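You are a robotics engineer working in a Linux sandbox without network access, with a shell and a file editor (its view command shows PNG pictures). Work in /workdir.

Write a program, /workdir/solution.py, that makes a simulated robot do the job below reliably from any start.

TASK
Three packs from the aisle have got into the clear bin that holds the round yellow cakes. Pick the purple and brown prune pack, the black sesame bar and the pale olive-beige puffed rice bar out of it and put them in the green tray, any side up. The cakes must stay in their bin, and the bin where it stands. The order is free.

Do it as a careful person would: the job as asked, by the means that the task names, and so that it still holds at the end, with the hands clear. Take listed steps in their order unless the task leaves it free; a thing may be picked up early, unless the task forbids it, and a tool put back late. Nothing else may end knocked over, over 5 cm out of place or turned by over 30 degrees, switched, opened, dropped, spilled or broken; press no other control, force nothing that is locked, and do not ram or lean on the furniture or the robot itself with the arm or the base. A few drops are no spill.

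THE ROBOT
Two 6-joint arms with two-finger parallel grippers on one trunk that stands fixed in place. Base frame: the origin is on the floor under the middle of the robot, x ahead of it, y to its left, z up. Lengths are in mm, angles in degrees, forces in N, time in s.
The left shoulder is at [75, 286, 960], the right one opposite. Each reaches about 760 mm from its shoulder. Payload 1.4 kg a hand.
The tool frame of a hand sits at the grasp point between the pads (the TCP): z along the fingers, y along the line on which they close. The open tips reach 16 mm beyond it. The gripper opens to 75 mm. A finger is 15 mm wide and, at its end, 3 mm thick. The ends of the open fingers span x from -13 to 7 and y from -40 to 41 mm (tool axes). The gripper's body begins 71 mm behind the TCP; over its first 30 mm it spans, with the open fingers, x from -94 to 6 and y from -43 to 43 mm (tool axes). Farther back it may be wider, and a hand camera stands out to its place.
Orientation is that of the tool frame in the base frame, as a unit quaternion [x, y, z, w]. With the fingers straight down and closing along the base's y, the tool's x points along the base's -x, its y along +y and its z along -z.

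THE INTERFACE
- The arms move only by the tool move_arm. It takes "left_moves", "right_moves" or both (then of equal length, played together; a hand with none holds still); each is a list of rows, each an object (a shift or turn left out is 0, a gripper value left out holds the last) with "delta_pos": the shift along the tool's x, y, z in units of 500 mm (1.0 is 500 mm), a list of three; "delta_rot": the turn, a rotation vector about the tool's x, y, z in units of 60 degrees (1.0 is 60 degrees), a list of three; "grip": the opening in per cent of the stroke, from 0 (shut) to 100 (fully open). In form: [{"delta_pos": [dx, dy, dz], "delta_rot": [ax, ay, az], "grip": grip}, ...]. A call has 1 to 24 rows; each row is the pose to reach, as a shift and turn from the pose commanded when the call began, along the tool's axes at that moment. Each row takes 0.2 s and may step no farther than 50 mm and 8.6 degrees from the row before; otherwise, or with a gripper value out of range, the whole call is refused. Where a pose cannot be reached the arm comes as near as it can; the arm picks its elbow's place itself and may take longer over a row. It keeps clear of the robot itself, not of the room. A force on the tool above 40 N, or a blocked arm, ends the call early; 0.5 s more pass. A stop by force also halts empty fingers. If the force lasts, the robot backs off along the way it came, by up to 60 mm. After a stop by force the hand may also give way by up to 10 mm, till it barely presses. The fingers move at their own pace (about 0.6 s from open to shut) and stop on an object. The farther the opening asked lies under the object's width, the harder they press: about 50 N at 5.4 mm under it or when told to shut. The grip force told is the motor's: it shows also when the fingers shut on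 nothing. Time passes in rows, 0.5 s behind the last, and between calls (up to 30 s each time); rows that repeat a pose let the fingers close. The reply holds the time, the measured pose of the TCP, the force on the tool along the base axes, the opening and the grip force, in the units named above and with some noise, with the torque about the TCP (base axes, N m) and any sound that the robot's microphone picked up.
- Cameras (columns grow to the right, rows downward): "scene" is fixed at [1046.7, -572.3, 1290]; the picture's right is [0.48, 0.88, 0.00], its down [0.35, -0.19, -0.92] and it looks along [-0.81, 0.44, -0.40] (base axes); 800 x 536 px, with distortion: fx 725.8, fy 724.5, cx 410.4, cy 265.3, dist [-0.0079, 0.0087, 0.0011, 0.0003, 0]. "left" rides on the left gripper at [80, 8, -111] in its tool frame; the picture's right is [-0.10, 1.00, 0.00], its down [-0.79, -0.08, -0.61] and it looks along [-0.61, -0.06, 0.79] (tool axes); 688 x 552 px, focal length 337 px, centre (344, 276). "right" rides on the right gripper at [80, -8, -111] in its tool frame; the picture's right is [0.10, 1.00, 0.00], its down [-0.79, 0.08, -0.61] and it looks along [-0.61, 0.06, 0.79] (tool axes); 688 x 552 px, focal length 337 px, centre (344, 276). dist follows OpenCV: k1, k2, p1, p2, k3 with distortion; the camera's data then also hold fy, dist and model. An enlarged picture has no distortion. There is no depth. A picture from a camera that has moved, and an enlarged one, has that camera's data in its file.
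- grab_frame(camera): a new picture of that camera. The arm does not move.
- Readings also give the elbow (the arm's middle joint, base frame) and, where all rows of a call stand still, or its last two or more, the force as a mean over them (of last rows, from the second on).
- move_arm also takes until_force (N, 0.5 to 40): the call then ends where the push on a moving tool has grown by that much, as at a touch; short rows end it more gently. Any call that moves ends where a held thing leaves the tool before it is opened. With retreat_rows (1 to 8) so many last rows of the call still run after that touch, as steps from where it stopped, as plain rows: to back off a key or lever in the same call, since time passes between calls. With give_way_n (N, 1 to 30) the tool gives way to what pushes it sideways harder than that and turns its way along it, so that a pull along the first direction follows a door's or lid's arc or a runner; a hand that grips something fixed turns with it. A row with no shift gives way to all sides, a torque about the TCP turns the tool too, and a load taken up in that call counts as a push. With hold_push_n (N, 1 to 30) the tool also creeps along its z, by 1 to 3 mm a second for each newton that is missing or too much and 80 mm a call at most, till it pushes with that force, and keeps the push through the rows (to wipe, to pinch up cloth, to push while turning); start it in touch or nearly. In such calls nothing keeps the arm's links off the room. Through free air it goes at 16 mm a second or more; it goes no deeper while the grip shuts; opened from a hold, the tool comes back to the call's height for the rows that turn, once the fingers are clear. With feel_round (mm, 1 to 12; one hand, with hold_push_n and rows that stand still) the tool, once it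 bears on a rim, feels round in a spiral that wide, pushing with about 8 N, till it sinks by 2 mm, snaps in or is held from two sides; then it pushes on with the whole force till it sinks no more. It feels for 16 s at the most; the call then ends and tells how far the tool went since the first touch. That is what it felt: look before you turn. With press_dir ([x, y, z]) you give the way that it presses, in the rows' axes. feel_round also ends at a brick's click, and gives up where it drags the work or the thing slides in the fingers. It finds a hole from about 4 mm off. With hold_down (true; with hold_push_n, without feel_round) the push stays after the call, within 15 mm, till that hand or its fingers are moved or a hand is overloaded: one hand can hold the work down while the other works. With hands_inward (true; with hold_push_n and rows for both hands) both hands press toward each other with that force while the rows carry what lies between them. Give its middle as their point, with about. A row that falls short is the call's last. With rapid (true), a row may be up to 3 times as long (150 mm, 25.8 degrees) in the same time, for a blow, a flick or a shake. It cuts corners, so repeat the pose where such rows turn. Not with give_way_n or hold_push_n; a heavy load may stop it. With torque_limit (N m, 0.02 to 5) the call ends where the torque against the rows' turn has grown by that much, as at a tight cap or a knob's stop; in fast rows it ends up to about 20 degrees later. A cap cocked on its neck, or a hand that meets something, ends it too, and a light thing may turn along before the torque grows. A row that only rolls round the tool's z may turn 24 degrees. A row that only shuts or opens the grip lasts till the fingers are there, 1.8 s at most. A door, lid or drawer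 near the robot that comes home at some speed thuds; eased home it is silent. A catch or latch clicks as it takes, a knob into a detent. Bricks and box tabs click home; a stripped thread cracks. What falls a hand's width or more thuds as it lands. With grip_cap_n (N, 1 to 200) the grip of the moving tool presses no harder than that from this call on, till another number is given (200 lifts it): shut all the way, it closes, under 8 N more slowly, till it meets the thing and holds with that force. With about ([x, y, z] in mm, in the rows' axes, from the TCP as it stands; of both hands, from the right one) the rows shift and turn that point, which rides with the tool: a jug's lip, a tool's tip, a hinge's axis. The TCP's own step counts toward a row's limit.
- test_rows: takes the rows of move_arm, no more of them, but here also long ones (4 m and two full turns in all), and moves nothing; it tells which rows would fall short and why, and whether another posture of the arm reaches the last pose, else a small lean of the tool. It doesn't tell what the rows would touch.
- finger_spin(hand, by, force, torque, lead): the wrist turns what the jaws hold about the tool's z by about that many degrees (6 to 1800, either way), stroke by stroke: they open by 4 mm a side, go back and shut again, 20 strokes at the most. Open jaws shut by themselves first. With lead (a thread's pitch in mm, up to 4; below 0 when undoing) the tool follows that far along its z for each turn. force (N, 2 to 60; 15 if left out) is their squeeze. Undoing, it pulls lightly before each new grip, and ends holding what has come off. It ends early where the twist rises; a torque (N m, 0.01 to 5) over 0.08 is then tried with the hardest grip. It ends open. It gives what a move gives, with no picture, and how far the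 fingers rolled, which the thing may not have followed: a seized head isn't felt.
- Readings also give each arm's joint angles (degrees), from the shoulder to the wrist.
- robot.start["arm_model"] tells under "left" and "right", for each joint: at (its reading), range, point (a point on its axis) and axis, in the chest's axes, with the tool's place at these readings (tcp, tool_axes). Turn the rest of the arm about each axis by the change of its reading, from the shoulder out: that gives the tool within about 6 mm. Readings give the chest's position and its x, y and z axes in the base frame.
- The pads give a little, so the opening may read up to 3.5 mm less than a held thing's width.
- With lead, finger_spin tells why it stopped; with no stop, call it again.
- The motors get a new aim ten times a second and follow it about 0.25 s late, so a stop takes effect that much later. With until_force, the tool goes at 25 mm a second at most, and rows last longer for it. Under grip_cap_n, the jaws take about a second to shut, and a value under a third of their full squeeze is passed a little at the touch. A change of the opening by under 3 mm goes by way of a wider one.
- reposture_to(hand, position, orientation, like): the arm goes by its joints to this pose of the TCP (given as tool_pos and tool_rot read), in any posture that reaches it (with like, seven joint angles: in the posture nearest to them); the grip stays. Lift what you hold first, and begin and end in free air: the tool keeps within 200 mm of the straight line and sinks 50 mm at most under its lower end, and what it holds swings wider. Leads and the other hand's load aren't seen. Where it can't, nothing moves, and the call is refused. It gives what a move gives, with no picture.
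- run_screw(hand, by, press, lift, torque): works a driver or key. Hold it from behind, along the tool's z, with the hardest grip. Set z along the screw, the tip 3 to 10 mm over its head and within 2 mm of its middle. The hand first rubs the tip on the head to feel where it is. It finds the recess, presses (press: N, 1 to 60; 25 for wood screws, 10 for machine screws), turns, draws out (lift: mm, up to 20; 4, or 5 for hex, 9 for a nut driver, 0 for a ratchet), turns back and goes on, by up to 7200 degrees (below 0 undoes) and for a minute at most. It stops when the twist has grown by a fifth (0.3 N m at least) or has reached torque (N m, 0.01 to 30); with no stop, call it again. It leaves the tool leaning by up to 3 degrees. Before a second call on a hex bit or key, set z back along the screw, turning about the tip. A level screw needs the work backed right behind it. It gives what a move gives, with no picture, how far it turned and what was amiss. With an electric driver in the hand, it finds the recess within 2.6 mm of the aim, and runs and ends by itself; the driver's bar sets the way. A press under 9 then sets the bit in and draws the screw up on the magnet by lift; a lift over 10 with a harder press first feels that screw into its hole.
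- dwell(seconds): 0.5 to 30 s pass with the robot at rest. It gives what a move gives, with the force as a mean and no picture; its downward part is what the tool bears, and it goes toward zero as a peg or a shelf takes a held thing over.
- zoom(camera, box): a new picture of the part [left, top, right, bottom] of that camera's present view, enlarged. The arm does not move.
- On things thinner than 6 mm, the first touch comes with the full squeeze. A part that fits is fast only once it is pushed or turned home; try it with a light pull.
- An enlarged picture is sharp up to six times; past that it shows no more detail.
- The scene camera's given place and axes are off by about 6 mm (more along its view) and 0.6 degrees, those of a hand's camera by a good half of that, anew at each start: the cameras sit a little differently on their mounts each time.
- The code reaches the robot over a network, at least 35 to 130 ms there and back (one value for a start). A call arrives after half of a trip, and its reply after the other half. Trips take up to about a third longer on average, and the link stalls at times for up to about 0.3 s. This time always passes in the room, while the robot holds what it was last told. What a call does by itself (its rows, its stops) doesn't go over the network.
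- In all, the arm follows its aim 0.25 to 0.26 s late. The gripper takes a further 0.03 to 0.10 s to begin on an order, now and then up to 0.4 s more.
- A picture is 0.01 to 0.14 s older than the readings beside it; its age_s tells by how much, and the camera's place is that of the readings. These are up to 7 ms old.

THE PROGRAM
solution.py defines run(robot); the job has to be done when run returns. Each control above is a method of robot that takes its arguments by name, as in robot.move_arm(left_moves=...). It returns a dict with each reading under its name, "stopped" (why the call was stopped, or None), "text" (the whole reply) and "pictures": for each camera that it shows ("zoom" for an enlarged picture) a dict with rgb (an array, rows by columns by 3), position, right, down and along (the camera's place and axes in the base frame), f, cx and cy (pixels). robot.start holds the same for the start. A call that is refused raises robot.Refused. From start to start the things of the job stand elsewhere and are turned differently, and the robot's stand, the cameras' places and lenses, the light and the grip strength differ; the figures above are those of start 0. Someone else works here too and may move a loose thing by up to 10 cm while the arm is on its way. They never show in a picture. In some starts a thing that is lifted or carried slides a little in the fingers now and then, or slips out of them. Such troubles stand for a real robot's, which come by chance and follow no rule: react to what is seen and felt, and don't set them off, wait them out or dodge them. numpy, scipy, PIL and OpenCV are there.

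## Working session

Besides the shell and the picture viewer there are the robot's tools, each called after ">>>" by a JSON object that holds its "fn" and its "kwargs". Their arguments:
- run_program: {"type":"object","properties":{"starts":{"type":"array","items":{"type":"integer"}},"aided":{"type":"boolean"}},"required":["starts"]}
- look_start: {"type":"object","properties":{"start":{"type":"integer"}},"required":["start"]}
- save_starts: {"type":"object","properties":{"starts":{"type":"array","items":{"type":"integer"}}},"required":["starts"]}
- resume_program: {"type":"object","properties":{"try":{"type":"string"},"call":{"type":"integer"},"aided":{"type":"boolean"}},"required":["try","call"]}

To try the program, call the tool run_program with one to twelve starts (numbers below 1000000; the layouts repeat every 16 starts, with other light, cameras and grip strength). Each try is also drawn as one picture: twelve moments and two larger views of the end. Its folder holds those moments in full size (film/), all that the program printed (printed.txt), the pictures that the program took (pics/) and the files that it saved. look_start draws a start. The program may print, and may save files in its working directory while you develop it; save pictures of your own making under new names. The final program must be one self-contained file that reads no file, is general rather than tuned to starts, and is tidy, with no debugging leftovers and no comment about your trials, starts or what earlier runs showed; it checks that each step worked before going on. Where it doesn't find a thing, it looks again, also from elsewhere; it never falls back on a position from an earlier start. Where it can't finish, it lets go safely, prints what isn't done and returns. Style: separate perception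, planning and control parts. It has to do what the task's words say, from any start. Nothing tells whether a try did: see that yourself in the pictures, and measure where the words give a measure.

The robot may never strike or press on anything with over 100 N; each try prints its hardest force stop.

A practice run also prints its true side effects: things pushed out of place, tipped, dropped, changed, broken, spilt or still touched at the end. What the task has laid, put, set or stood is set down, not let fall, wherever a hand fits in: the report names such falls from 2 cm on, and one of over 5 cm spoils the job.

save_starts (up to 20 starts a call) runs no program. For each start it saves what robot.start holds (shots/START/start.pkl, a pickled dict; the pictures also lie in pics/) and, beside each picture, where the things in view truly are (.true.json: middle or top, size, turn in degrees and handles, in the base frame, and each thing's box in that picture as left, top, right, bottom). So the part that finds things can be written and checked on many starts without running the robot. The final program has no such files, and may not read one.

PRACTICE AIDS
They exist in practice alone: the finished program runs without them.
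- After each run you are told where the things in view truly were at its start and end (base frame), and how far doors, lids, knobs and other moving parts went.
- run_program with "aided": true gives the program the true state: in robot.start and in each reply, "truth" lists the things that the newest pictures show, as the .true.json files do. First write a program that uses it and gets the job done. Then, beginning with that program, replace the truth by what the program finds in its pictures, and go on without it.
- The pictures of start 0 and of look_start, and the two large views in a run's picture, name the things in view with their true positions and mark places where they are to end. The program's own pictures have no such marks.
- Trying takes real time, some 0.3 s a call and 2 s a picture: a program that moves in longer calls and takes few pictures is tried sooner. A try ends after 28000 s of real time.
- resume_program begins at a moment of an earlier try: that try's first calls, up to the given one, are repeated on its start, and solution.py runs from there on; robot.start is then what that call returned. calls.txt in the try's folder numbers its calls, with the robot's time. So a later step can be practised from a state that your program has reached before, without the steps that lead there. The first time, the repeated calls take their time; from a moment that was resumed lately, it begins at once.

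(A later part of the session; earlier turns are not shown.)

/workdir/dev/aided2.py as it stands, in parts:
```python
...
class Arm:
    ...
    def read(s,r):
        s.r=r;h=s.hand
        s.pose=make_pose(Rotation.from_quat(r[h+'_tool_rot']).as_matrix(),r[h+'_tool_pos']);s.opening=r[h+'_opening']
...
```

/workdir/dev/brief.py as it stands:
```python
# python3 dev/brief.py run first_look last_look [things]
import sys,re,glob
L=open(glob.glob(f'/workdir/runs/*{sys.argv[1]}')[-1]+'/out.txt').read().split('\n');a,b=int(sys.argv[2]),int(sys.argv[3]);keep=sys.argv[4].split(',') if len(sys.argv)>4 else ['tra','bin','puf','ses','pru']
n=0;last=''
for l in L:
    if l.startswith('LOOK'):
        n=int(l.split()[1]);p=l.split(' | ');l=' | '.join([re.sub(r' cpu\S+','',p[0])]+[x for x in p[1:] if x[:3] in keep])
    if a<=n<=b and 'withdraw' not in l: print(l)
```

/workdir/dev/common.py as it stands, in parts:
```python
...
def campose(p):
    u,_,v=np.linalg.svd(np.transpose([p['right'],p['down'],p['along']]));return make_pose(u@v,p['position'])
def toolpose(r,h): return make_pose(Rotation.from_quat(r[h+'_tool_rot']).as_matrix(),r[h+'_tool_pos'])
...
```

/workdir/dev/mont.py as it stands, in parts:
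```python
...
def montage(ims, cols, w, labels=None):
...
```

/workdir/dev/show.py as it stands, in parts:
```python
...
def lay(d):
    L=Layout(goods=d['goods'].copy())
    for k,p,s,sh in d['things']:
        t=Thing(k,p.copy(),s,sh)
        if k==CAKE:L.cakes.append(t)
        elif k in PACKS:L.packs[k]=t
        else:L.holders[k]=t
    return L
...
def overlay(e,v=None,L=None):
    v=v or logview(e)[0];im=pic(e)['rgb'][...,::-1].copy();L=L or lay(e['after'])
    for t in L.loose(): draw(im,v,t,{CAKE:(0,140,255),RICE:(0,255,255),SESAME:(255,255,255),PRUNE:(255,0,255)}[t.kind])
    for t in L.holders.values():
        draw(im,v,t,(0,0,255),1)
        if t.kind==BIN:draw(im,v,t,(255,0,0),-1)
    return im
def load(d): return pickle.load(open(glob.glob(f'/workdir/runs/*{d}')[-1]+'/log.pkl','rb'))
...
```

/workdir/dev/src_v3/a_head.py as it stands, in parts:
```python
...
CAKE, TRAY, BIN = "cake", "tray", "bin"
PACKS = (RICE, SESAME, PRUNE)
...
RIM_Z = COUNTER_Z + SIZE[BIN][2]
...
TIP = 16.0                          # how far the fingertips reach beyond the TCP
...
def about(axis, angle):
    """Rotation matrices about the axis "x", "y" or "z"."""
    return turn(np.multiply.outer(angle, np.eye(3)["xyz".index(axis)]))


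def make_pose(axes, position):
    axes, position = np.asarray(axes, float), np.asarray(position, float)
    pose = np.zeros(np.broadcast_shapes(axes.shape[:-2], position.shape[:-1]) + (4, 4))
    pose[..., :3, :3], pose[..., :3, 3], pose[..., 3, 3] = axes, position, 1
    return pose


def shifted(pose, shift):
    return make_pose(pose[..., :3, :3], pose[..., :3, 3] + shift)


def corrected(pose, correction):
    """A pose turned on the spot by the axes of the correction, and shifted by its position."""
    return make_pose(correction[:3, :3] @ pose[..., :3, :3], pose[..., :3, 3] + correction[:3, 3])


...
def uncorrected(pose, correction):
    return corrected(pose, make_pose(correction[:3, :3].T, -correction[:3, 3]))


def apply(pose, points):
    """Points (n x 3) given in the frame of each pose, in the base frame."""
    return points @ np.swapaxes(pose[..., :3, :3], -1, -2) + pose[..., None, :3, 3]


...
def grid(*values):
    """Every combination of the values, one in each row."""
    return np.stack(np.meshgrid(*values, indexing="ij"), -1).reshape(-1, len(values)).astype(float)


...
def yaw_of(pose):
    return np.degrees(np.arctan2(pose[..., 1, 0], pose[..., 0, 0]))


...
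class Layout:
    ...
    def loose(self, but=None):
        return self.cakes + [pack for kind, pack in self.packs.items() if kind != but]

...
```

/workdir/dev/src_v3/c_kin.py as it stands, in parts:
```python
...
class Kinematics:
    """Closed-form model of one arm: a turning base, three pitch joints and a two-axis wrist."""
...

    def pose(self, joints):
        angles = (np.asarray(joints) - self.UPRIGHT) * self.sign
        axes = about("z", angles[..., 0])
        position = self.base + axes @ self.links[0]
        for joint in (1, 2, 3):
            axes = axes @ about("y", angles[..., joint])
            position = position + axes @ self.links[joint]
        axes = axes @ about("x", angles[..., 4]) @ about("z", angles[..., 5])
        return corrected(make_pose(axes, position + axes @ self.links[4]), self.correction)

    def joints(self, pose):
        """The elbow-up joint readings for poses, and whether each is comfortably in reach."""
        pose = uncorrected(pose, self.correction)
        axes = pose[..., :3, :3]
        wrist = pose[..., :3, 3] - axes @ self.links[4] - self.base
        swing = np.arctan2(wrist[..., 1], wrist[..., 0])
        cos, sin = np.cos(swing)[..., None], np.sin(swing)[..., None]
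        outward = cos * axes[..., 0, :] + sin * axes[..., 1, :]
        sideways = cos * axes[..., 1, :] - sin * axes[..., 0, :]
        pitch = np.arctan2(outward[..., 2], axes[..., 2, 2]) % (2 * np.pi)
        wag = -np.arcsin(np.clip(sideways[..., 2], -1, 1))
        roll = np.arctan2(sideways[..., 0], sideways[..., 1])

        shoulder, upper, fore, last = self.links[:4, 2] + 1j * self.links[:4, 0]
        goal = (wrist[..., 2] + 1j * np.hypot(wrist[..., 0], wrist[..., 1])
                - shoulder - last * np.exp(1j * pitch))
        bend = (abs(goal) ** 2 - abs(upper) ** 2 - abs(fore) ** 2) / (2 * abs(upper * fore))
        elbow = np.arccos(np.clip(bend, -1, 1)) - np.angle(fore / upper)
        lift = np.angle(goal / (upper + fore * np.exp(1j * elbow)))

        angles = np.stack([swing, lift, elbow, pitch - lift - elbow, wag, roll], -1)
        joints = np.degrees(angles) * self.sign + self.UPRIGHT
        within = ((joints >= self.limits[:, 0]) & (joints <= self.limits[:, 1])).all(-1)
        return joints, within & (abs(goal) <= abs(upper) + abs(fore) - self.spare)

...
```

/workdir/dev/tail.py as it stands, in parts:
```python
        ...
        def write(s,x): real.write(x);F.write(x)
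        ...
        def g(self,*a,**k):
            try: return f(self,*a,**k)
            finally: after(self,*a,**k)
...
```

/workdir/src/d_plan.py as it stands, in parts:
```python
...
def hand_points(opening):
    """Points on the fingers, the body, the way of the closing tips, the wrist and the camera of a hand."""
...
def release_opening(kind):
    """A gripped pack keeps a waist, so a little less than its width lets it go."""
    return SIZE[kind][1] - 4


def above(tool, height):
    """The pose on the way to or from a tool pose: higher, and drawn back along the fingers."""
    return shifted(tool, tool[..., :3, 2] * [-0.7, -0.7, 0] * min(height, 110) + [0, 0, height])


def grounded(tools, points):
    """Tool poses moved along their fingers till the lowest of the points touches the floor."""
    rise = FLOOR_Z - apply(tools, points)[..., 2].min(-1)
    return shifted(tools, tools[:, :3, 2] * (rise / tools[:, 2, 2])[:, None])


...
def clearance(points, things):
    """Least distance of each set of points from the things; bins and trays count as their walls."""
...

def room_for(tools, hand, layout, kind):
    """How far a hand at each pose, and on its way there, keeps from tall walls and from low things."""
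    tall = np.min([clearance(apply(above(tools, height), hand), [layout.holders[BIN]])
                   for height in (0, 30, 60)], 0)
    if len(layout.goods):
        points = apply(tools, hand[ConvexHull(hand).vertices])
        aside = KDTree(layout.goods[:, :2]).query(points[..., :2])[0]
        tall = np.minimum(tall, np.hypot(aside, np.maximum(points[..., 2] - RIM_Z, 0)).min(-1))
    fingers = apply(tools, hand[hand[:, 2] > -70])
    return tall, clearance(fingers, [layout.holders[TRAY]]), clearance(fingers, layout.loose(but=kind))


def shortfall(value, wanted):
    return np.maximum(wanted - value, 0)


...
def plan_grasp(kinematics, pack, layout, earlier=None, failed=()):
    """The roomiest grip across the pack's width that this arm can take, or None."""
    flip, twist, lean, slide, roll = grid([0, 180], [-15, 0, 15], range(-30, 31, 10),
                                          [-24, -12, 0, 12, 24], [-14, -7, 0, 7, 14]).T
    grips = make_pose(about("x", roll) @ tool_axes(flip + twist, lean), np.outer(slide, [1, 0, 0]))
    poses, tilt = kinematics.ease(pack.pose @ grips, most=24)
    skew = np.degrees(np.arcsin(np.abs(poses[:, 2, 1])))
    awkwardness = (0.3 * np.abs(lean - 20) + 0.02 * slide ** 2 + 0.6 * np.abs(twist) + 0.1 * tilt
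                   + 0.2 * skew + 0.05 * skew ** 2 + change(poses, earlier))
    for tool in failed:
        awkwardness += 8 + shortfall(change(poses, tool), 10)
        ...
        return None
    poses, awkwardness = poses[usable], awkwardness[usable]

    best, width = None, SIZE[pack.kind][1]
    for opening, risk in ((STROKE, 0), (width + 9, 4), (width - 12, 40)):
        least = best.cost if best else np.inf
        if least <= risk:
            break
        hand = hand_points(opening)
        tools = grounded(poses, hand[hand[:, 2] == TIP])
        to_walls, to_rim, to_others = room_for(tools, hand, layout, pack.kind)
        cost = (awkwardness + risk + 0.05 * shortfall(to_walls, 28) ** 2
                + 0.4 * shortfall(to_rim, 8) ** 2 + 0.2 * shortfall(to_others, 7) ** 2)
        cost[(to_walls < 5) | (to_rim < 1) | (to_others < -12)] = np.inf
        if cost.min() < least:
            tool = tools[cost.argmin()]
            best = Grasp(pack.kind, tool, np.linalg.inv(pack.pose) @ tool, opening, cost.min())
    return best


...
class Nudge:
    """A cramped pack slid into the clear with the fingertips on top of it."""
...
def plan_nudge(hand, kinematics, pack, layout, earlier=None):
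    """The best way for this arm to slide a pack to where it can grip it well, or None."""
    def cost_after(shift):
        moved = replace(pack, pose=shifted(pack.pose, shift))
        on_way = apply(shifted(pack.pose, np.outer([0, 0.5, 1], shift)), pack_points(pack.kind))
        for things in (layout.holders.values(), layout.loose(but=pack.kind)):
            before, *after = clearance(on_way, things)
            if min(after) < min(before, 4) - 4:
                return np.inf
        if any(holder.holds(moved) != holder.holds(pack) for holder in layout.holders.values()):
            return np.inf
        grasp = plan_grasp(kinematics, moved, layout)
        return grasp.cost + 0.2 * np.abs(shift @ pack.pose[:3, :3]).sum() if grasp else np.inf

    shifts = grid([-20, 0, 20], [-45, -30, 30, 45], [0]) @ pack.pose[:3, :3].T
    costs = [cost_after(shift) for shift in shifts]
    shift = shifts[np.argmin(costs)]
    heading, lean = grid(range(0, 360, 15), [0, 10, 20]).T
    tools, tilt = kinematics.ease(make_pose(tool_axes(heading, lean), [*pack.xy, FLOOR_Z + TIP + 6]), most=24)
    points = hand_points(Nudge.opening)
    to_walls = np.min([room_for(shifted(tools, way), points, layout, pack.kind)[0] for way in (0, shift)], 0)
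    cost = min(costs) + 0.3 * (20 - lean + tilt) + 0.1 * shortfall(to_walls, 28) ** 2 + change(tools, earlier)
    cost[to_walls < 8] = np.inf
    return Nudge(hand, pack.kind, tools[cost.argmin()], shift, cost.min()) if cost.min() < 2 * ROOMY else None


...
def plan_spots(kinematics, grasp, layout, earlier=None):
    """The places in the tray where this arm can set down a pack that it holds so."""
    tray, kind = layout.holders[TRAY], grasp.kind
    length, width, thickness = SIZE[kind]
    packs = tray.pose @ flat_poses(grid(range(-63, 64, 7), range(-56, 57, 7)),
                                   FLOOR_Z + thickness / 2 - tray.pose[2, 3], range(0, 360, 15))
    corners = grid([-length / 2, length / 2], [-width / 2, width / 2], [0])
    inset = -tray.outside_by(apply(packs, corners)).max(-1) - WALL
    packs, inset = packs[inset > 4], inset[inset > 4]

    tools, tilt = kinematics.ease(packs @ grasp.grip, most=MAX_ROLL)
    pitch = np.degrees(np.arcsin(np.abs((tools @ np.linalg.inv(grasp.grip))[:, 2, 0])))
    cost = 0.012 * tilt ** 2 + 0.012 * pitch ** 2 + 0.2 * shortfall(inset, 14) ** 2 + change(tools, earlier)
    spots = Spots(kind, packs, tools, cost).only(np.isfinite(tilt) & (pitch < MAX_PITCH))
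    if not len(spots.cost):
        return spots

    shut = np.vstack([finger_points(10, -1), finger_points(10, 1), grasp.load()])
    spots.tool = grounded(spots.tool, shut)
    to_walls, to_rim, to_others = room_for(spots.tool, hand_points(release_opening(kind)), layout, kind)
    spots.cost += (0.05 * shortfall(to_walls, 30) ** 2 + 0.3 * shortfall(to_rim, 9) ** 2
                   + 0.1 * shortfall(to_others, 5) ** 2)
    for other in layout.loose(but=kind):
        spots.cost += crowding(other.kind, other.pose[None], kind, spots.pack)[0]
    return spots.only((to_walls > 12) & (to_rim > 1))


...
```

View /workdir/pics/m.jpg

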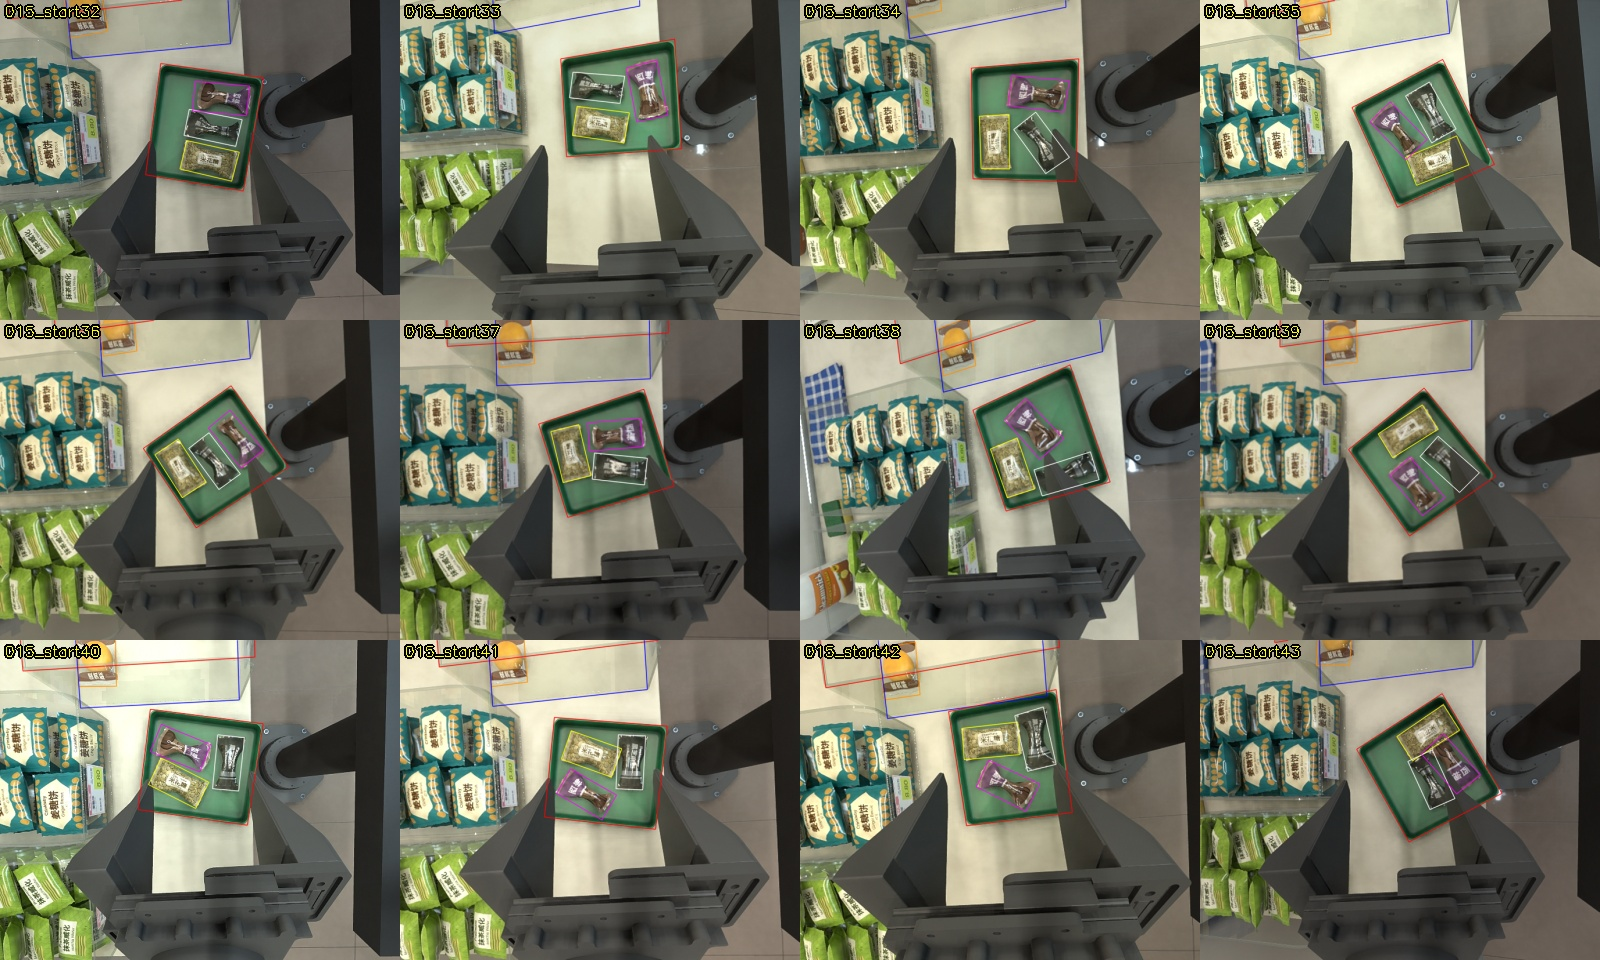

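```bash
cd /workdir; export OMP_NUM_THREADS=1 OPENBLAS_NUM_THREADS=1; grep -H '!!' runs/01[2-5]_*/out.txt | grep -v "014_start[23]" | cut -c1-150; python3 dev/brief.py 015_start43 35 39 bin,pru; python3 dev/brief.py 015_start37 2 8 bin,puf; python3 - <<'P'
__name__='x';exec(open('dev/show.py').read())
ims=[];lab=[]
for d,i in [('015_start43',35),('015_start43',36),('015_start43',38),('015_start37',3),('015_start37',4),('015_start37',5)]:
    ims.append(overlay(load(d)[0][i]));lab.append(f'{d} {i}')
ims.insert(3,cv2.imread(sorted(glob.glob('runs/015_start43/x*.jpg'))[-1]));lab.insert(3,'x')
ims.insert(6,cv2.imread('runs/015_start37/x024.jpg'));lab.insert(6,'x')
cv2.imwrite('pics/m.jpg',montage(ims,4,400,lab))
P
```

```text
runs/015_start43/out.txt:      !! ['the right forearm leant on something, up to 4 N']
runs/015_start43/out.txt:      !! ['the right forearm leant on something, up to 6 N']
runs/015_start43/out.txt:      !! ['the right forearm leant on something, up to 6 N']
LOOK 35 #179 bin corr[-26 -13 -3][-2 2 -0] | bin[489 -114]-4 s0.67/0.4 | pru[496 -161]-93 s0.74/1.0
     plan [496 -159 823] head -93 lean 17 roll -1 cost 6 drift 21
  #180 345s r cruise [501 -131 1003] lag [6 5 3] 2.3deg op 75.1
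LOOK 36 #181 bin corr[-9 -19 -6][-2 6 -0] | bin[489 -114]-4 s0.67/0.4 | pru[500 -165]-94 s0.74/1.0
     plan [500 -162 822] head -94 lean 20 roll 0 cost 9 drift 19
  #182 348s r cruise [503 -137 994] lag [1 -1 -6] 0.9deg op 75.1
  #183 350s r steer [512 -132 910] lag [12 9 3] 4.2deg op 75.1
LOOK 37 #184 bin corr[-11 -16 -2][-2 5 -1] | bin[489 -114]-4 s0.67/0.4 | pru[499 -166]-94 s0.71/1.0
     plan [499 -163 822] head -94 lean 20 roll 0 cost 6 drift 10
  #185 353s r steer [496 -153 862] lag [4 4 -6] 0.9deg op 75.1
LOOK 38 #186 bin corr[-13 -16 -2][-1 5 -1] | bin[489 -114]-4 s0.67/0.4 | pru[498 -166]-95 s0.75/1.0
     plan [498 -163 822] head -95 lean 20 roll 0 cost 6 drift 5
  #187 356s r steer [501 -152 862] lag [5 4 3] 1.9deg op 75.1
  #188 357s r steer [502 -160 834] lag [6 6 0] 3.0deg op 75.1
      !! ['the right forearm leant on something, up to 4 N']
      !! ['the right forearm leant on something, up to 6 N']
      !! ['the right forearm leant on something, up to 6 N']
  #194 362s r touch_down [499 -163 822] lag [3 3 5] 1.5deg op 75.1 goal [0 0 -0] 0.3deg read z 823.6
  #198 369s r pinch [498 -164 822] lag [2 2 5] 1.4deg op 12.8
  #201 381s r cruise [398 164 1002] lag [1 -2 2] 0.8deg op 9.1
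     in_fingers True 9.1
LOOK 39 #202 tray corr[-2 -17 -20][-2 -1 -1] | bin[489 -114]-4 s0.67/0.4
     plan [398 205 827] head 120 lean 26 roll 12 cost 160 drift 12
  #204 385s r cruise [401 164 1004] lag [1 -3 4] 0.6deg op 9.1
  #205 387s r steer [400 176 918] lag [1 -1 5] 0.6deg op 9.1
     in_fingers True 9.1
LOOK 2 #11 bin corr[-7 10 -6][0 3 -0] | bin[489 -121]-4 s0.59/0.4 | puf[406 -72]88 s0.71/1.0
     plan [406 -59 821] head 86 lean -4 roll 1 cost 31 drift 13
  #12 45s l cruise [405 -51 993] lag [0 2 -7] 0.8deg op 75.0
  #13 47s l steer [404 -54 911] lag [-1 2 5] 0.4deg op 67.0
LOOK 3 #14 bin corr[-10 10 -6][-0 1 -0] | bin[489 -121]-4 s0.59/0.4 | puf[405 -73]84 s0.67/1.0
     plan [406 -60 821] head 83 lean -11 roll -1 cost 38 drift 8
  #15 50s l steer [407 -55 873] lag [-1 1 6] 1.0deg op 75.1
LOOK 4 #16 bin corr[-9 4 -3][2 2 -0] | bin[489 -121]-4 s0.59/0.4 | puf[408 -75]85 s0.63/1.0
     plan [409 -63 820] head 85 lean -6 roll -0 cost 30 drift 2
  #17 53s l steer [412 -61 864] lag [2 0 7] 0.8deg op 75.1
  #18 55s l steer [409 -62 834] lag [1 1 2] 0.4deg op 75.1
  #23 59s l touch_down [408 -63 825] lag [0 0 5] 0.4deg op 75.1 goal [-1 0 4] 1.2deg read z 827.1
Setback: the puffed rice bar is not between the fingers
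LOOK 5 #27 bin corr[-7 7 -5][1 3 -1] | bin[489 -121]-4 s0.59/0.4 | puf[406 -74]86 s0.69/1.0
MOVE left puffed rice bar grasp 44 op 75.0 spot 29 [505 131] 2
  #28 74s l cruise [406 -55 995] lag [2 2 -5] 1.0deg op 75.1
LOOK 6 #29 bin corr[-8 7 -4][1 3 -1] | bin[489 -121]-4 s0.59/0.4 | puf[407 -74]85 s0.69/1.0
     plan [407 -74 821] head 85 lean -7 roll 1 cost 41 drift 5
  #30 78s l steer [406 -66 913] lag [0 2 7] 0.9deg op 75.1
LOOK 7 #31 bin corr[-10 11 -8][-1 2 0] | bin[489 -121]-4 s0.59/0.4 | puf[405 -75]84 s0.66/1.0
     plan [405 -74 822] head 84 lean -9 roll 3 cost 50 drift 2
  #32 82s l steer [404 -71 874] lag [0 -0 6] 0.9deg op 66.9
LOOK 8 #33 bin corr[-12 10 -9][-0 2 -0] | bin[489 -121]-4 s0.59/0.4 | puf[403 -72]87 s0.60/1.0
     plan [403 -72 821] head 86 lean -13 roll -1 cost 49 drift 4
  #34 85s l steer [403 -67 860] lag [-0 -1 2] 0.5deg op 75.0
  #35 86s l steer [405 -72 836] lag [2 -1 3] 0.6deg op 75.0
  #41 91s l touch_down [405 -71 819] lag [1 0 5] 0.6deg op 75.2 goal [2 1 -2] 1.7deg read z 827.9
  #45 98s l pinch [404 -72 819] lag [1 -1 6] 0.7deg op 22.7
  #47 106s l cruise [503 148 1003] lag [-0 -1 3] 0.4deg op 18.9
     in_fingers True 18.9
```

View /workdir/pics/m.jpg

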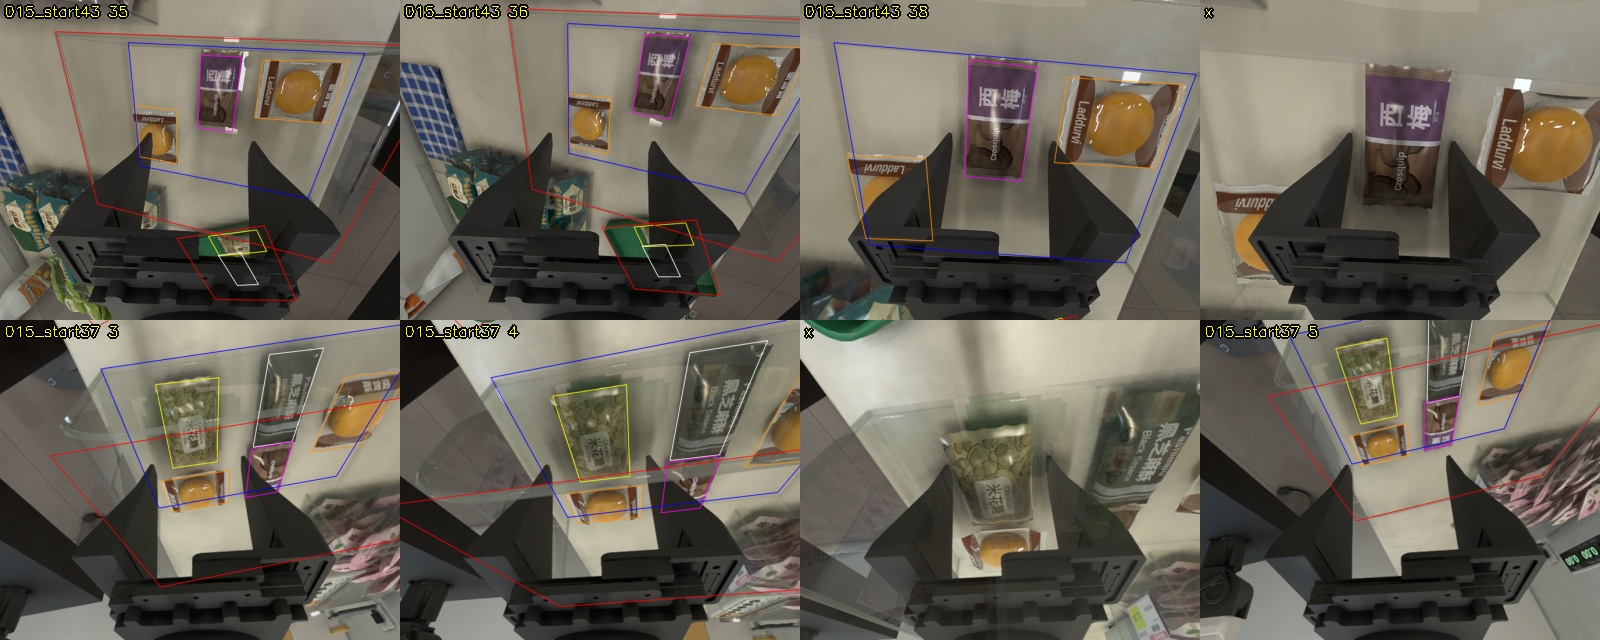

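```bash
cd /workdir; export OMP_NUM_THREADS=1 OPENBLAS_NUM_THREADS=1; ls runs/015_start43/film; sed -n 186,200p runs/015_start43/calls.txt | cut -c1-250; cat runs/015_start43/printed.txt; python3 - <<'P'
__name__='x';exec(open('dev/show.py').read())
LOG,st=load('015_start43');K=Kinematics(st,'right',7);e=LOG[38];K.correction=e['corr2']
T=e['pose'].copy();T[:3,3]=[499,-163,822];j=K.joints(T);print(j,K.links,K.base,K.limits)
a=(j[0]-K.UPRIGHT)*K.sign;ax=about('z',a[0]);p=K.base+ax@K.links[0];print(p)
for i in (1,2,3): ax=ax@about('y',a[i]);p=p+ax@K.links[i];print(p)
print(uncorrected(T,K.correction))
P
```

```text
00_0s.png
01_21s.png
02_55s.png
03_83s.png
04_102s.png
05_142s.png
06_175s.png
07_218s.png
08_257s.png
09_303s.png
10_377s.png
11_434s.png
186 353.2 s grab_frame
187 355.8 s move_arm
188 357.0 s move_arm
189 357.8 s move_arm
190 358.6 s move_arm
191 359.6 s move_arm
192 360.4 s move_arm
193 361.2 s move_arm
194 362.0 s move_arm
195 362.1 s grab_frame
196 366.6 s move_arm
197 367.6 s move_arm
198 368.7 s move_arm
199 372.1 s move_arm
200 376.7 s move_arm
Setback: the puffed rice bar is not where it was
t=434 calls=236 looks=46
(array([ 29.25,  63.96,  47.6 ,  71.79, 108.67, -55.23]), np.True_) [[ 20.04   0.     0.  ]
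 [  0.     0.   263.95]
 [-60.06  -0.   245.  ]
 [  0.    -0.    74.06]
 [ 44.06  -0.   166.28]] [  59.84 -300.11  960.2 ] [[-144.5  169.5]
 [ -84.5  114.5]
 [   5.5  171.5]
 [ -84.5   84.5]
 [   5.5  174.5]
 [-114.5  114.5]]
[  77.32 -290.32  960.2 ]
[ 284.25 -174.44 1076.05]
[ 502.3   -52.32 1041.85]
[498.52 -54.44 967.92]
[[  -0.1    -0.99    0.11  511.94]
 [  -0.95    0.07   -0.31 -147.22]
 [   0.3    -0.13   -0.95  823.7 ]
 [   0.      0.      0.      1.  ]]
```

View /workdir/runs/015_start43/film.png

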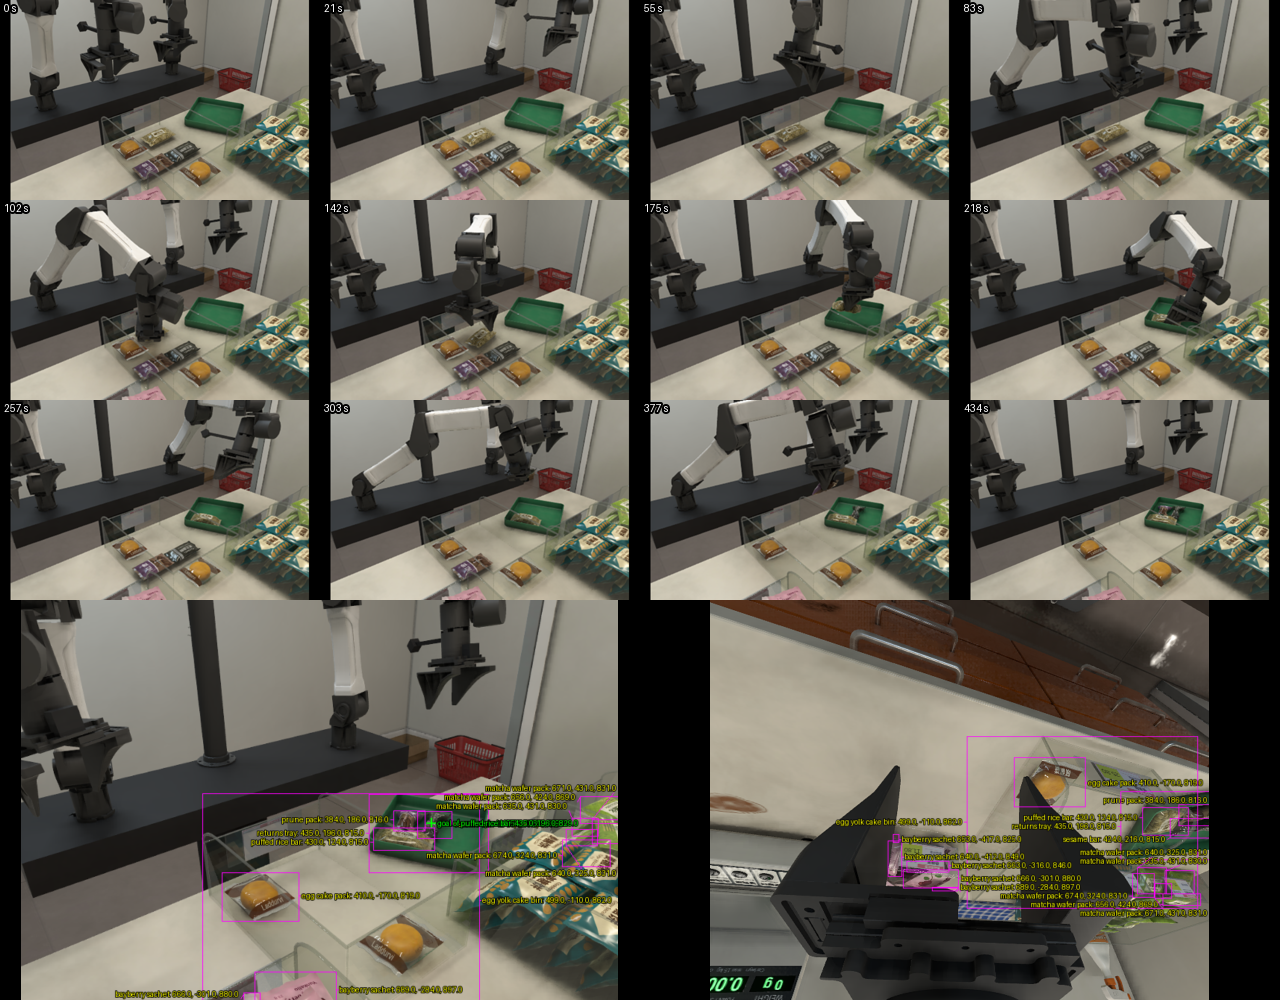

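```bash
cd /workdir; export OMP_NUM_THREADS=1 OPENBLAS_NUM_THREADS=1; python3 - <<'P'
__name__='x';exec(open('dev/show.py').read())
ims=[];lab=[]
for n in (0,1,3,5,7,11):
  st=pickle.load(open(f'shots/{n}/start.pkl','rb'));p=st['pictures']['scene'];C=campose(p)
  def px(P):
    s=(P-C[:3,3])@C[:3,:3];return np.array([p['cx'],p['cy']])+p['f']*s[...,:2]/s[...,2:]
  for h in('left','right'):
    K=Kinematics(st,h,7);j=K.joints(toolpose(st,h))[0]
    a=(j-K.UPRIGHT)*K.sign;ax=about('z',a[0]);q=K.base+ax@K.links[0]
    for i in (1,2,3): ax=ax@about('y',a[i]);q=q+ax@K.links[i]
    W=make_pose(ax,q);c=px(q);r=int(p['f']*150/((q-C[:3,3])@C[:3,2]))
    if not(0<c[0]<p['rgb'].shape[1] and 0<c[1]<p['rgb'].shape[0]):continue
    k=200/r;M=np.array([[k,0,200-k*c[0]],[0,k,200-k*c[1]]]);im=cv2.warpAffine(p['rgb'][...,::-1].copy(),M,(400,400),flags=cv2.INTER_CUBIC);im=np.uint8(255*(im/255)**.55)
    t=np.linspace(0,2*np.pi,25)
    for x in (40,90):
        cv2.polylines(im,[np.int32(px(apply(W,np.c_[0*t+x,33*np.cos(t),33*np.sin(t)]))*k+M[:,2])],True,(0,0,255),1,cv2.LINE_AA)
    cv2.circle(im,(200,200),3,(0,255,0))
    ims.append(im);lab.append(f'{n}{h}')
cv2.imwrite('pics/m.jpg',montage(ims[:8],4,400,lab[:8]))
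P
```

```text
(no output)
```

View /workdir/pics/m.jpg

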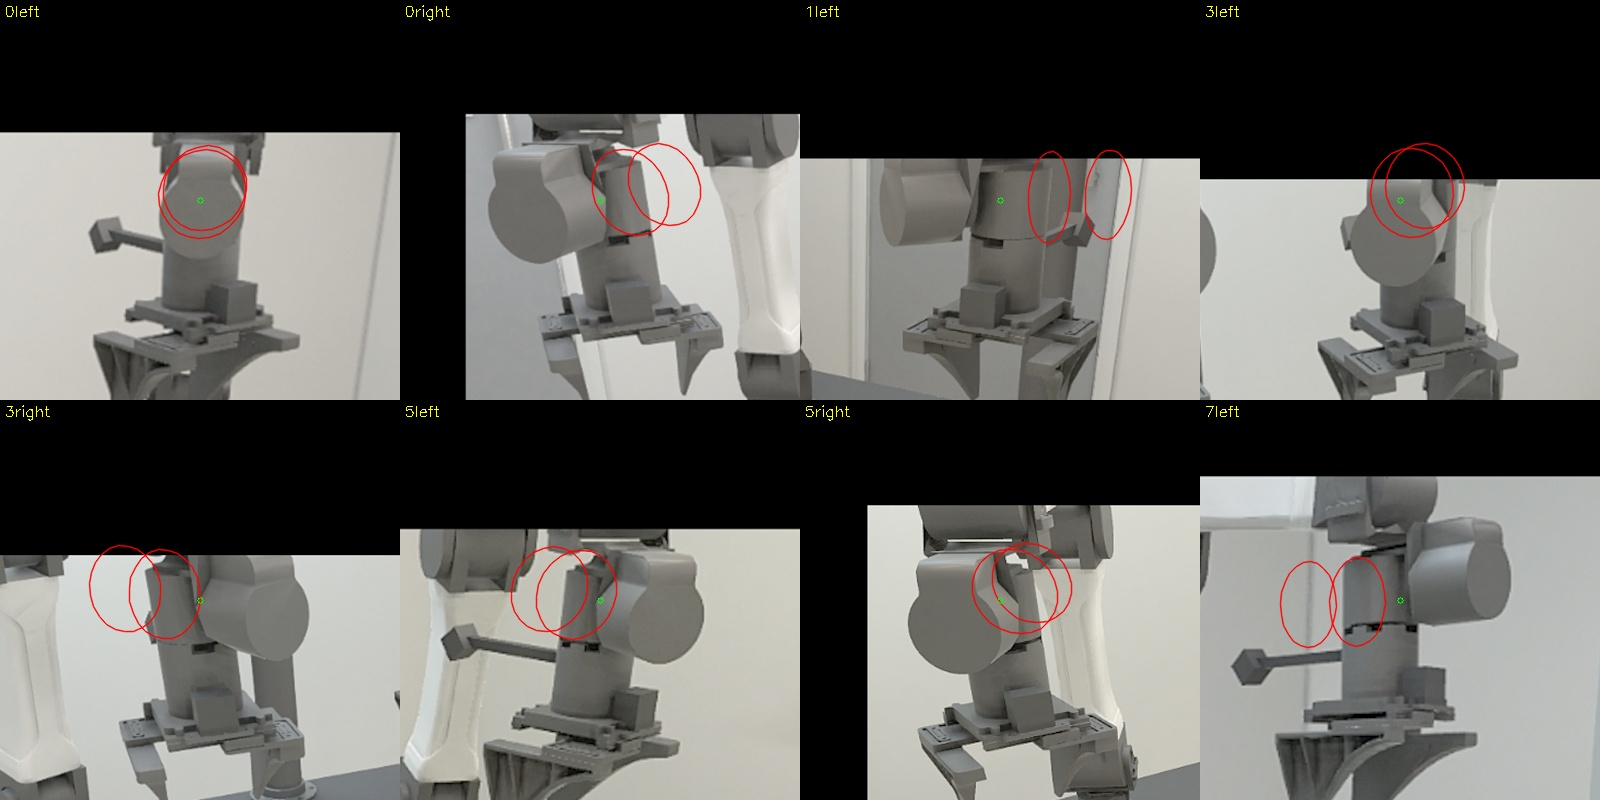

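```bash
cd /workdir; export OMP_NUM_THREADS=1 OPENBLAS_NUM_THREADS=1; python3 - <<'P'
p='src/c_kin.py';s=open(p).read()
old=s[s.index("    def pose(self, joints):"):s.index("    def joints(self, pose):")]
new='''    def frames(self, joints):
        """The poses of the wrist and of the tool at joint readings, as the arm reads them."""
        angles = (np.asarray(joints) - self.UPRIGHT) * self.sign
        axes = about("z", angles[..., 0])
        position = self.base + axes @ self.links[0]
        for joint in (1, 2, 3):
            axes = axes @ about("y", angles[..., joint])
            position = position + axes @ self.links[joint]
        tool = axes @ about("x", angles[..., 4]) @ about("z", angles[..., 5])
        return make_pose(axes, position), make_pose(tool, position + tool @ self.links[4])

    def pose(self, joints):
        return corrected(self.frames(joints)[1], self.correction)

    def housing(self, tools):
        """Points under the motor that stands out from the wrist, with the tool at each pose."""
        wrist, read = self.frames(self.joints(tools)[0])
        out, around = grid([-90, -72, -54, -36], np.radians([-90, -45, 0, 45, 90])).T
        return apply(tools @ np.linalg.inv(read) @ wrist, np.c_[out, 33 * np.sin(around), 33 * np.cos(around)])

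'''
s=s.replace(old,new);open(p,'w').write(s)
P
python3 - <<'P'
__name__='x';exec(open('dev/show.py').read())
import re
ims=[];lab=[]
for n,h in ((0,'right'),(1,'left'),(3,'right'),(7,'left')):
    st=pickle.load(open(f'shots/{n}/start.pkl','rb'));p=st['pictures']['scene'];C=campose(p)
    def px(P):
        s=(P-C[:3,3])@C[:3,:3];return np.array([p['cx'],p['cy']])+p['f']*s[...,:2]/s[...,2:]
    K=Kinematics(st,h,7);T=toolpose(st,h);q=apply(T,np.array([[-30,0,-100.]]))[0];c=px(q);r=int(p['f']*150/((q-C[:3,3])@C[:3,2]))
    k=200/r;M=np.array([[k,0,200-k*c[0]],[0,k,200-k*c[1]]]);im=cv2.warpAffine(p['rgb'][...,::-1].copy(),M,(400,400),flags=cv2.INTER_CUBIC);im=np.uint8(255*(im/255)**.55)
    for P,col in((K.housing(T),(0,0,255)),(apply(T,hand_points(75)),(0,200,0))):
        for u in np.int32(px(P)*k+M[:,2]):cv2.circle(im,tuple(u),2 if col[2] else 1,col,-1)
    ims.append(im);lab.append(f'{n}{h}')
cv2.imwrite('pics/m.jpg',montage(ims,4,400,lab))
# clearances at every touch-down of the runs
rows=[]
for d in sorted(glob.glob('runs/01[235]_*')):
    LOG,st=load(d[5:]);K={h:Kinematics(st,h,7) for h in('left','right')};n=0
    for l in open(d+'/out.txt'):
        if l.startswith('LOOK'): n=int(l.split()[1])
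        if l.startswith('MOVE'): mv=l[5:22]
        if 'touch_down' in l:
            e=LOG[n];T=e['pose'].copy();T[:3,3]=[float(x) for x in re.search(r'\[(.*?)\]',l).group(1).split()];k=K[e['cam']];k.correction=e['corr2'];L=lay(e['after'])
            H=k.housing(T);g=np.hypot(KDTree(L.goods[:,:2]).query(H[:,:2])[0],np.maximum(H[:,2]-RIM_Z,0)).min()
            rows.append((round(float(clearance(H,[L.holders[BIN]]))),round(float(clearance(apply(T,hand_points(75)),[L.holders[BIN]]))),round(g),d[6:],n,mv))
for i in range(3):print(*sorted(rows,key=lambda r:r[i])[:8],sep='\n');print()
P
```

```text
(6, 26, 90, '12_start27', 40, 'right prune pack ')
(6, 21, 80, '15_start43', 38, 'right prune pack ')
(8, 23, 67, '15_start33', 20, 'right prune pack ')
(8, 19, 37, '15_start35', 28, 'right prune pack ')
(9, 26, 83, '12_start30', 31, 'right prune pack ')
(10, 23, 67, '13_start17', 23, 'right prune pack ')
(11, 26, 66, '12_start31', 25, 'right prune pack ')
(13, 22, 67, '13_start21', 29, 'right prune pack ')

(102, -1, 225, '15_start37', 8, 'left puffed rice ')
(106, 4, 194, '12_start31', 17, 'left puffed rice ')
(109, 4, 181, '13_start31', 4, 'left puffed rice ')
(134, 4, 221, '15_start42', 24, 'right sesame bar ')
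(70, 4, 160, '15_start43', 10, 'nudge right puffe')
(46, 5, 131, '12_start28', 57, 'right puffed rice')
(77, 5, 140, '13_start21', 9, 'nudge right puffe')
(114, 6, 206, '15_start37', 4, 'left puffed rice ')

(35, 20, 21, '15_start35', 21, 'right sesame bar ')
(8, 19, 37, '15_start35', 28, 'right prune pack ')
(147, 93, 41, '12_start27', 21, 'left puffed rice ')
(52, 21, 45, '15_start42', 15, 'left puffed rice ')
(154, 102, 48, '15_start35', 13, 'left puffed rice ')
(84, 68, 49, '15_start42', 12, 'left puffed rice ')
(65, 24, 50, '13_start31', 7, 'left puffed rice ')
(157, 95, 54, '15_start43', 24, 'left puffed rice ')
```

View /workdir/pics/m.jpg

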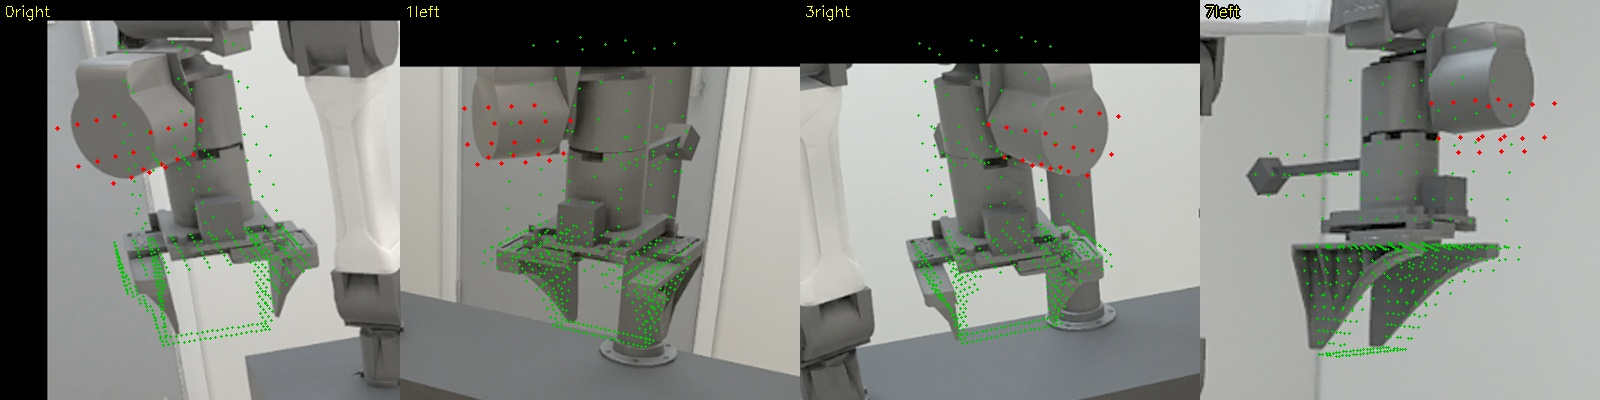

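```bash
cd /workdir; export OMP_NUM_THREADS=1 OPENBLAS_NUM_THREADS=1; python3 - <<'P'
p='src/d_plan.py';s=open(p).read()
old=s[s.index("def room_for("):s.index("def shortfall(")]
new='''def room_for(kinematics, tools, opening, layout, kind):
    """How far a hand at each pose, and on its way there, keeps from tall things, the tray and other packs."""
    hand, housing = hand_points(opening), kinematics.housing(tools)
    points = np.concatenate([apply(tools, hand), housing], axis=1)
    tall = np.min([clearance(points + (above(tools, height) - tools)[:, None, :3, 3], [layout.holders[BIN]])
                   for height in (0, 30, 60)], 0)
    if len(layout.goods):
        points = np.concatenate([points[:, ConvexHull(hand).vertices], housing[:, :5]], axis=1)
        aside = KDTree(layout.goods[:, :2]).query(points[..., :2])[0]
        tall = np.minimum(tall, np.hypot(aside, np.maximum(points[..., 2] - RIM_Z, 0)).min(-1))
    fingers = apply(tools, hand[hand[:, 2] > -70])
    return tall, clearance(fingers, [layout.holders[TRAY]]), clearance(fingers, layout.loose(but=kind))


'''
s=s.replace(old,new)
def rep(a,b):
    global s
    assert a in s,a
    s=s.replace(a,b)
rep('''        hand = hand_points(opening)
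        tools = grounded(poses, hand[hand[:, 2] == TIP])
        to_walls, to_rim, to_others = room_for(tools, hand, layout, pack.kind)
''','''        tools = grounded(poses, hand_points(opening))
        to_walls, to_rim, to_others = room_for(kinematics, tools, opening, layout, pack.kind)
''')
rep('''    points = hand_points(Nudge.opening)
    to_walls = np.min([room_for(shifted(tools, way), points, layout, pack.kind)[0] for way in (0, shift)], 0)
''','''    to_walls = np.min([room_for(kinematics, shifted(tools, way), Nudge.opening, layout, pack.kind)[0]
                       for way in (0, shift)], 0)
''')
rep("room_for(spots.tool, hand_points(release_opening(kind)), layout, kind)","room_for(kinematics, spots.tool, release_opening(kind), layout, kind)")
rep("range(-30, 31, 10),","[-30, -20, -10, 0, 10, 15, 20, 30],")
open(p,'w').write(s)
P
cat > dev/t10.py <<'P'
__name__='x';exec(open('dev/show.py').read())
for d in ['015_start%d'%i for i in (32,33,37,38,43)]:
    LOG,st=load(d);A={h:Kinematics(st,h,22) for h in('left','right')};L=lay(LOG[1]['after'])
    for k in PACKS:
        o=[]
        for h,a in A.items():
            t0=time.time();g=plan_grasp(a,L.packs[k],L)
            if g:
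                H=hand_points(g.opening);c=np.array([clearance(apply(g.tool,x[None]),[L.holders[BIN]]) for x in H])
                o.append(f"{h[0]} c{g.cost:.0f} op{g.opening:.0f} head{yaw_of(g.tool):.0f} lean{np.degrees(np.arcsin(g.tool[2,0])):.0f} sl{g.grip[0,3]:.0f} room{[round(float(x[0])) for x in room_for(a,g.tool[None],g.opening,L,k)]} hous{clearance(a.housing(g.tool),[L.holders[BIN]]):.0f} at{H[c.argmin()].round()} {time.time()-t0:.1f}s")
        print(d[4:],k[:3],' | '.join(o))
P
python3 dev/t10.py
```

```text
start32 puf r c13 op67 head88 lean15 sl-2 room[20, 94, 14] hous63 at[-72. -57. -48.] 0.8s
start32 ses r c4 op75 head88 lean18 sl-3 room[22, 85, 7] hous52 at[ -94.    0. -140.] 0.6s
start32 pru r c11 op75 head-94 lean7 sl11 room[24, 110, 11] hous66 at[  70.   20. -119.] 0.9s
start33 puf l c41 op75 head90 lean-20 sl13 room[5, 135, 35] hous98 at[  20.  -20. -119.] 0.4s | r c13 op75 head88 lean15 sl-2 room[16, 159, 22] hous66 at[  7. -61. -48.] 0.7s
start33 ses r c7 op75 head88 lean10 sl11 room[23, 141, 8] hous56 at[  86.  -20. -103.] 0.7s
start33 pru r c7 op75 head-97 lean17 sl9 room[20, 158, 7] hous20 at[  86.   20. -103.] 0.8s
start37 puf l c31 op75 head85 lean-11 sl13 room[8, 70, 34] hous104 at[-72. -61. -48.] 0.4s | r c18 op75 head99 lean17 sl-2 room[19, 96, 16] hous71 at[  7. -61. -48.] 0.6s
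start37 ses r c4 op75 head87 lean20 sl-3 room[22, 108, 4] hous50 at[ -94.  -43. -160.] 0.3s
start37 pru r c8 op75 head-95 lean15 sl-3 room[21, 103, 16] hous23 at[  86.   20. -103.] 0.8s
start38 puf l c83 op46 head88 lean-17 sl14 room[6, 62, 52] hous103 at[  20.  -20. -119.] 0.5s | r c16 op67 head88 lean15 sl-2 room[16, 79, 25] hous70 at[-72. -57. -48.] 0.7s
start38 ses r c9 op75 head94 lean20 sl7 room[25, 79, 12] hous62 at[  86.  -20. -103.] 0.3s
start38 pru r c21 op75 head-78 lean20 sl7 room[25, 104, 6] hous33 at[  86.   20. -103.] 0.7s
start43 puf l c31 op75 head86 lean-11 sl13 room[8, 103, 34] hous106 at[  35.   20. -119.] 0.4s | r c14 op75 head84 lean16 sl-4 room[20, 117, 17] hous63 at[-72. -61. -48.] 0.6s
start43 ses r c3 op75 head86 lean20 sl-3 room[22, 131, 5] hous50 at[ -94.  -43. -160.] 0.3s
start43 pru r c8 op75 head-95 lean15 sl-3 room[21, 119, 16] hous21 at[  86.   20. -103.] 0.8s
```

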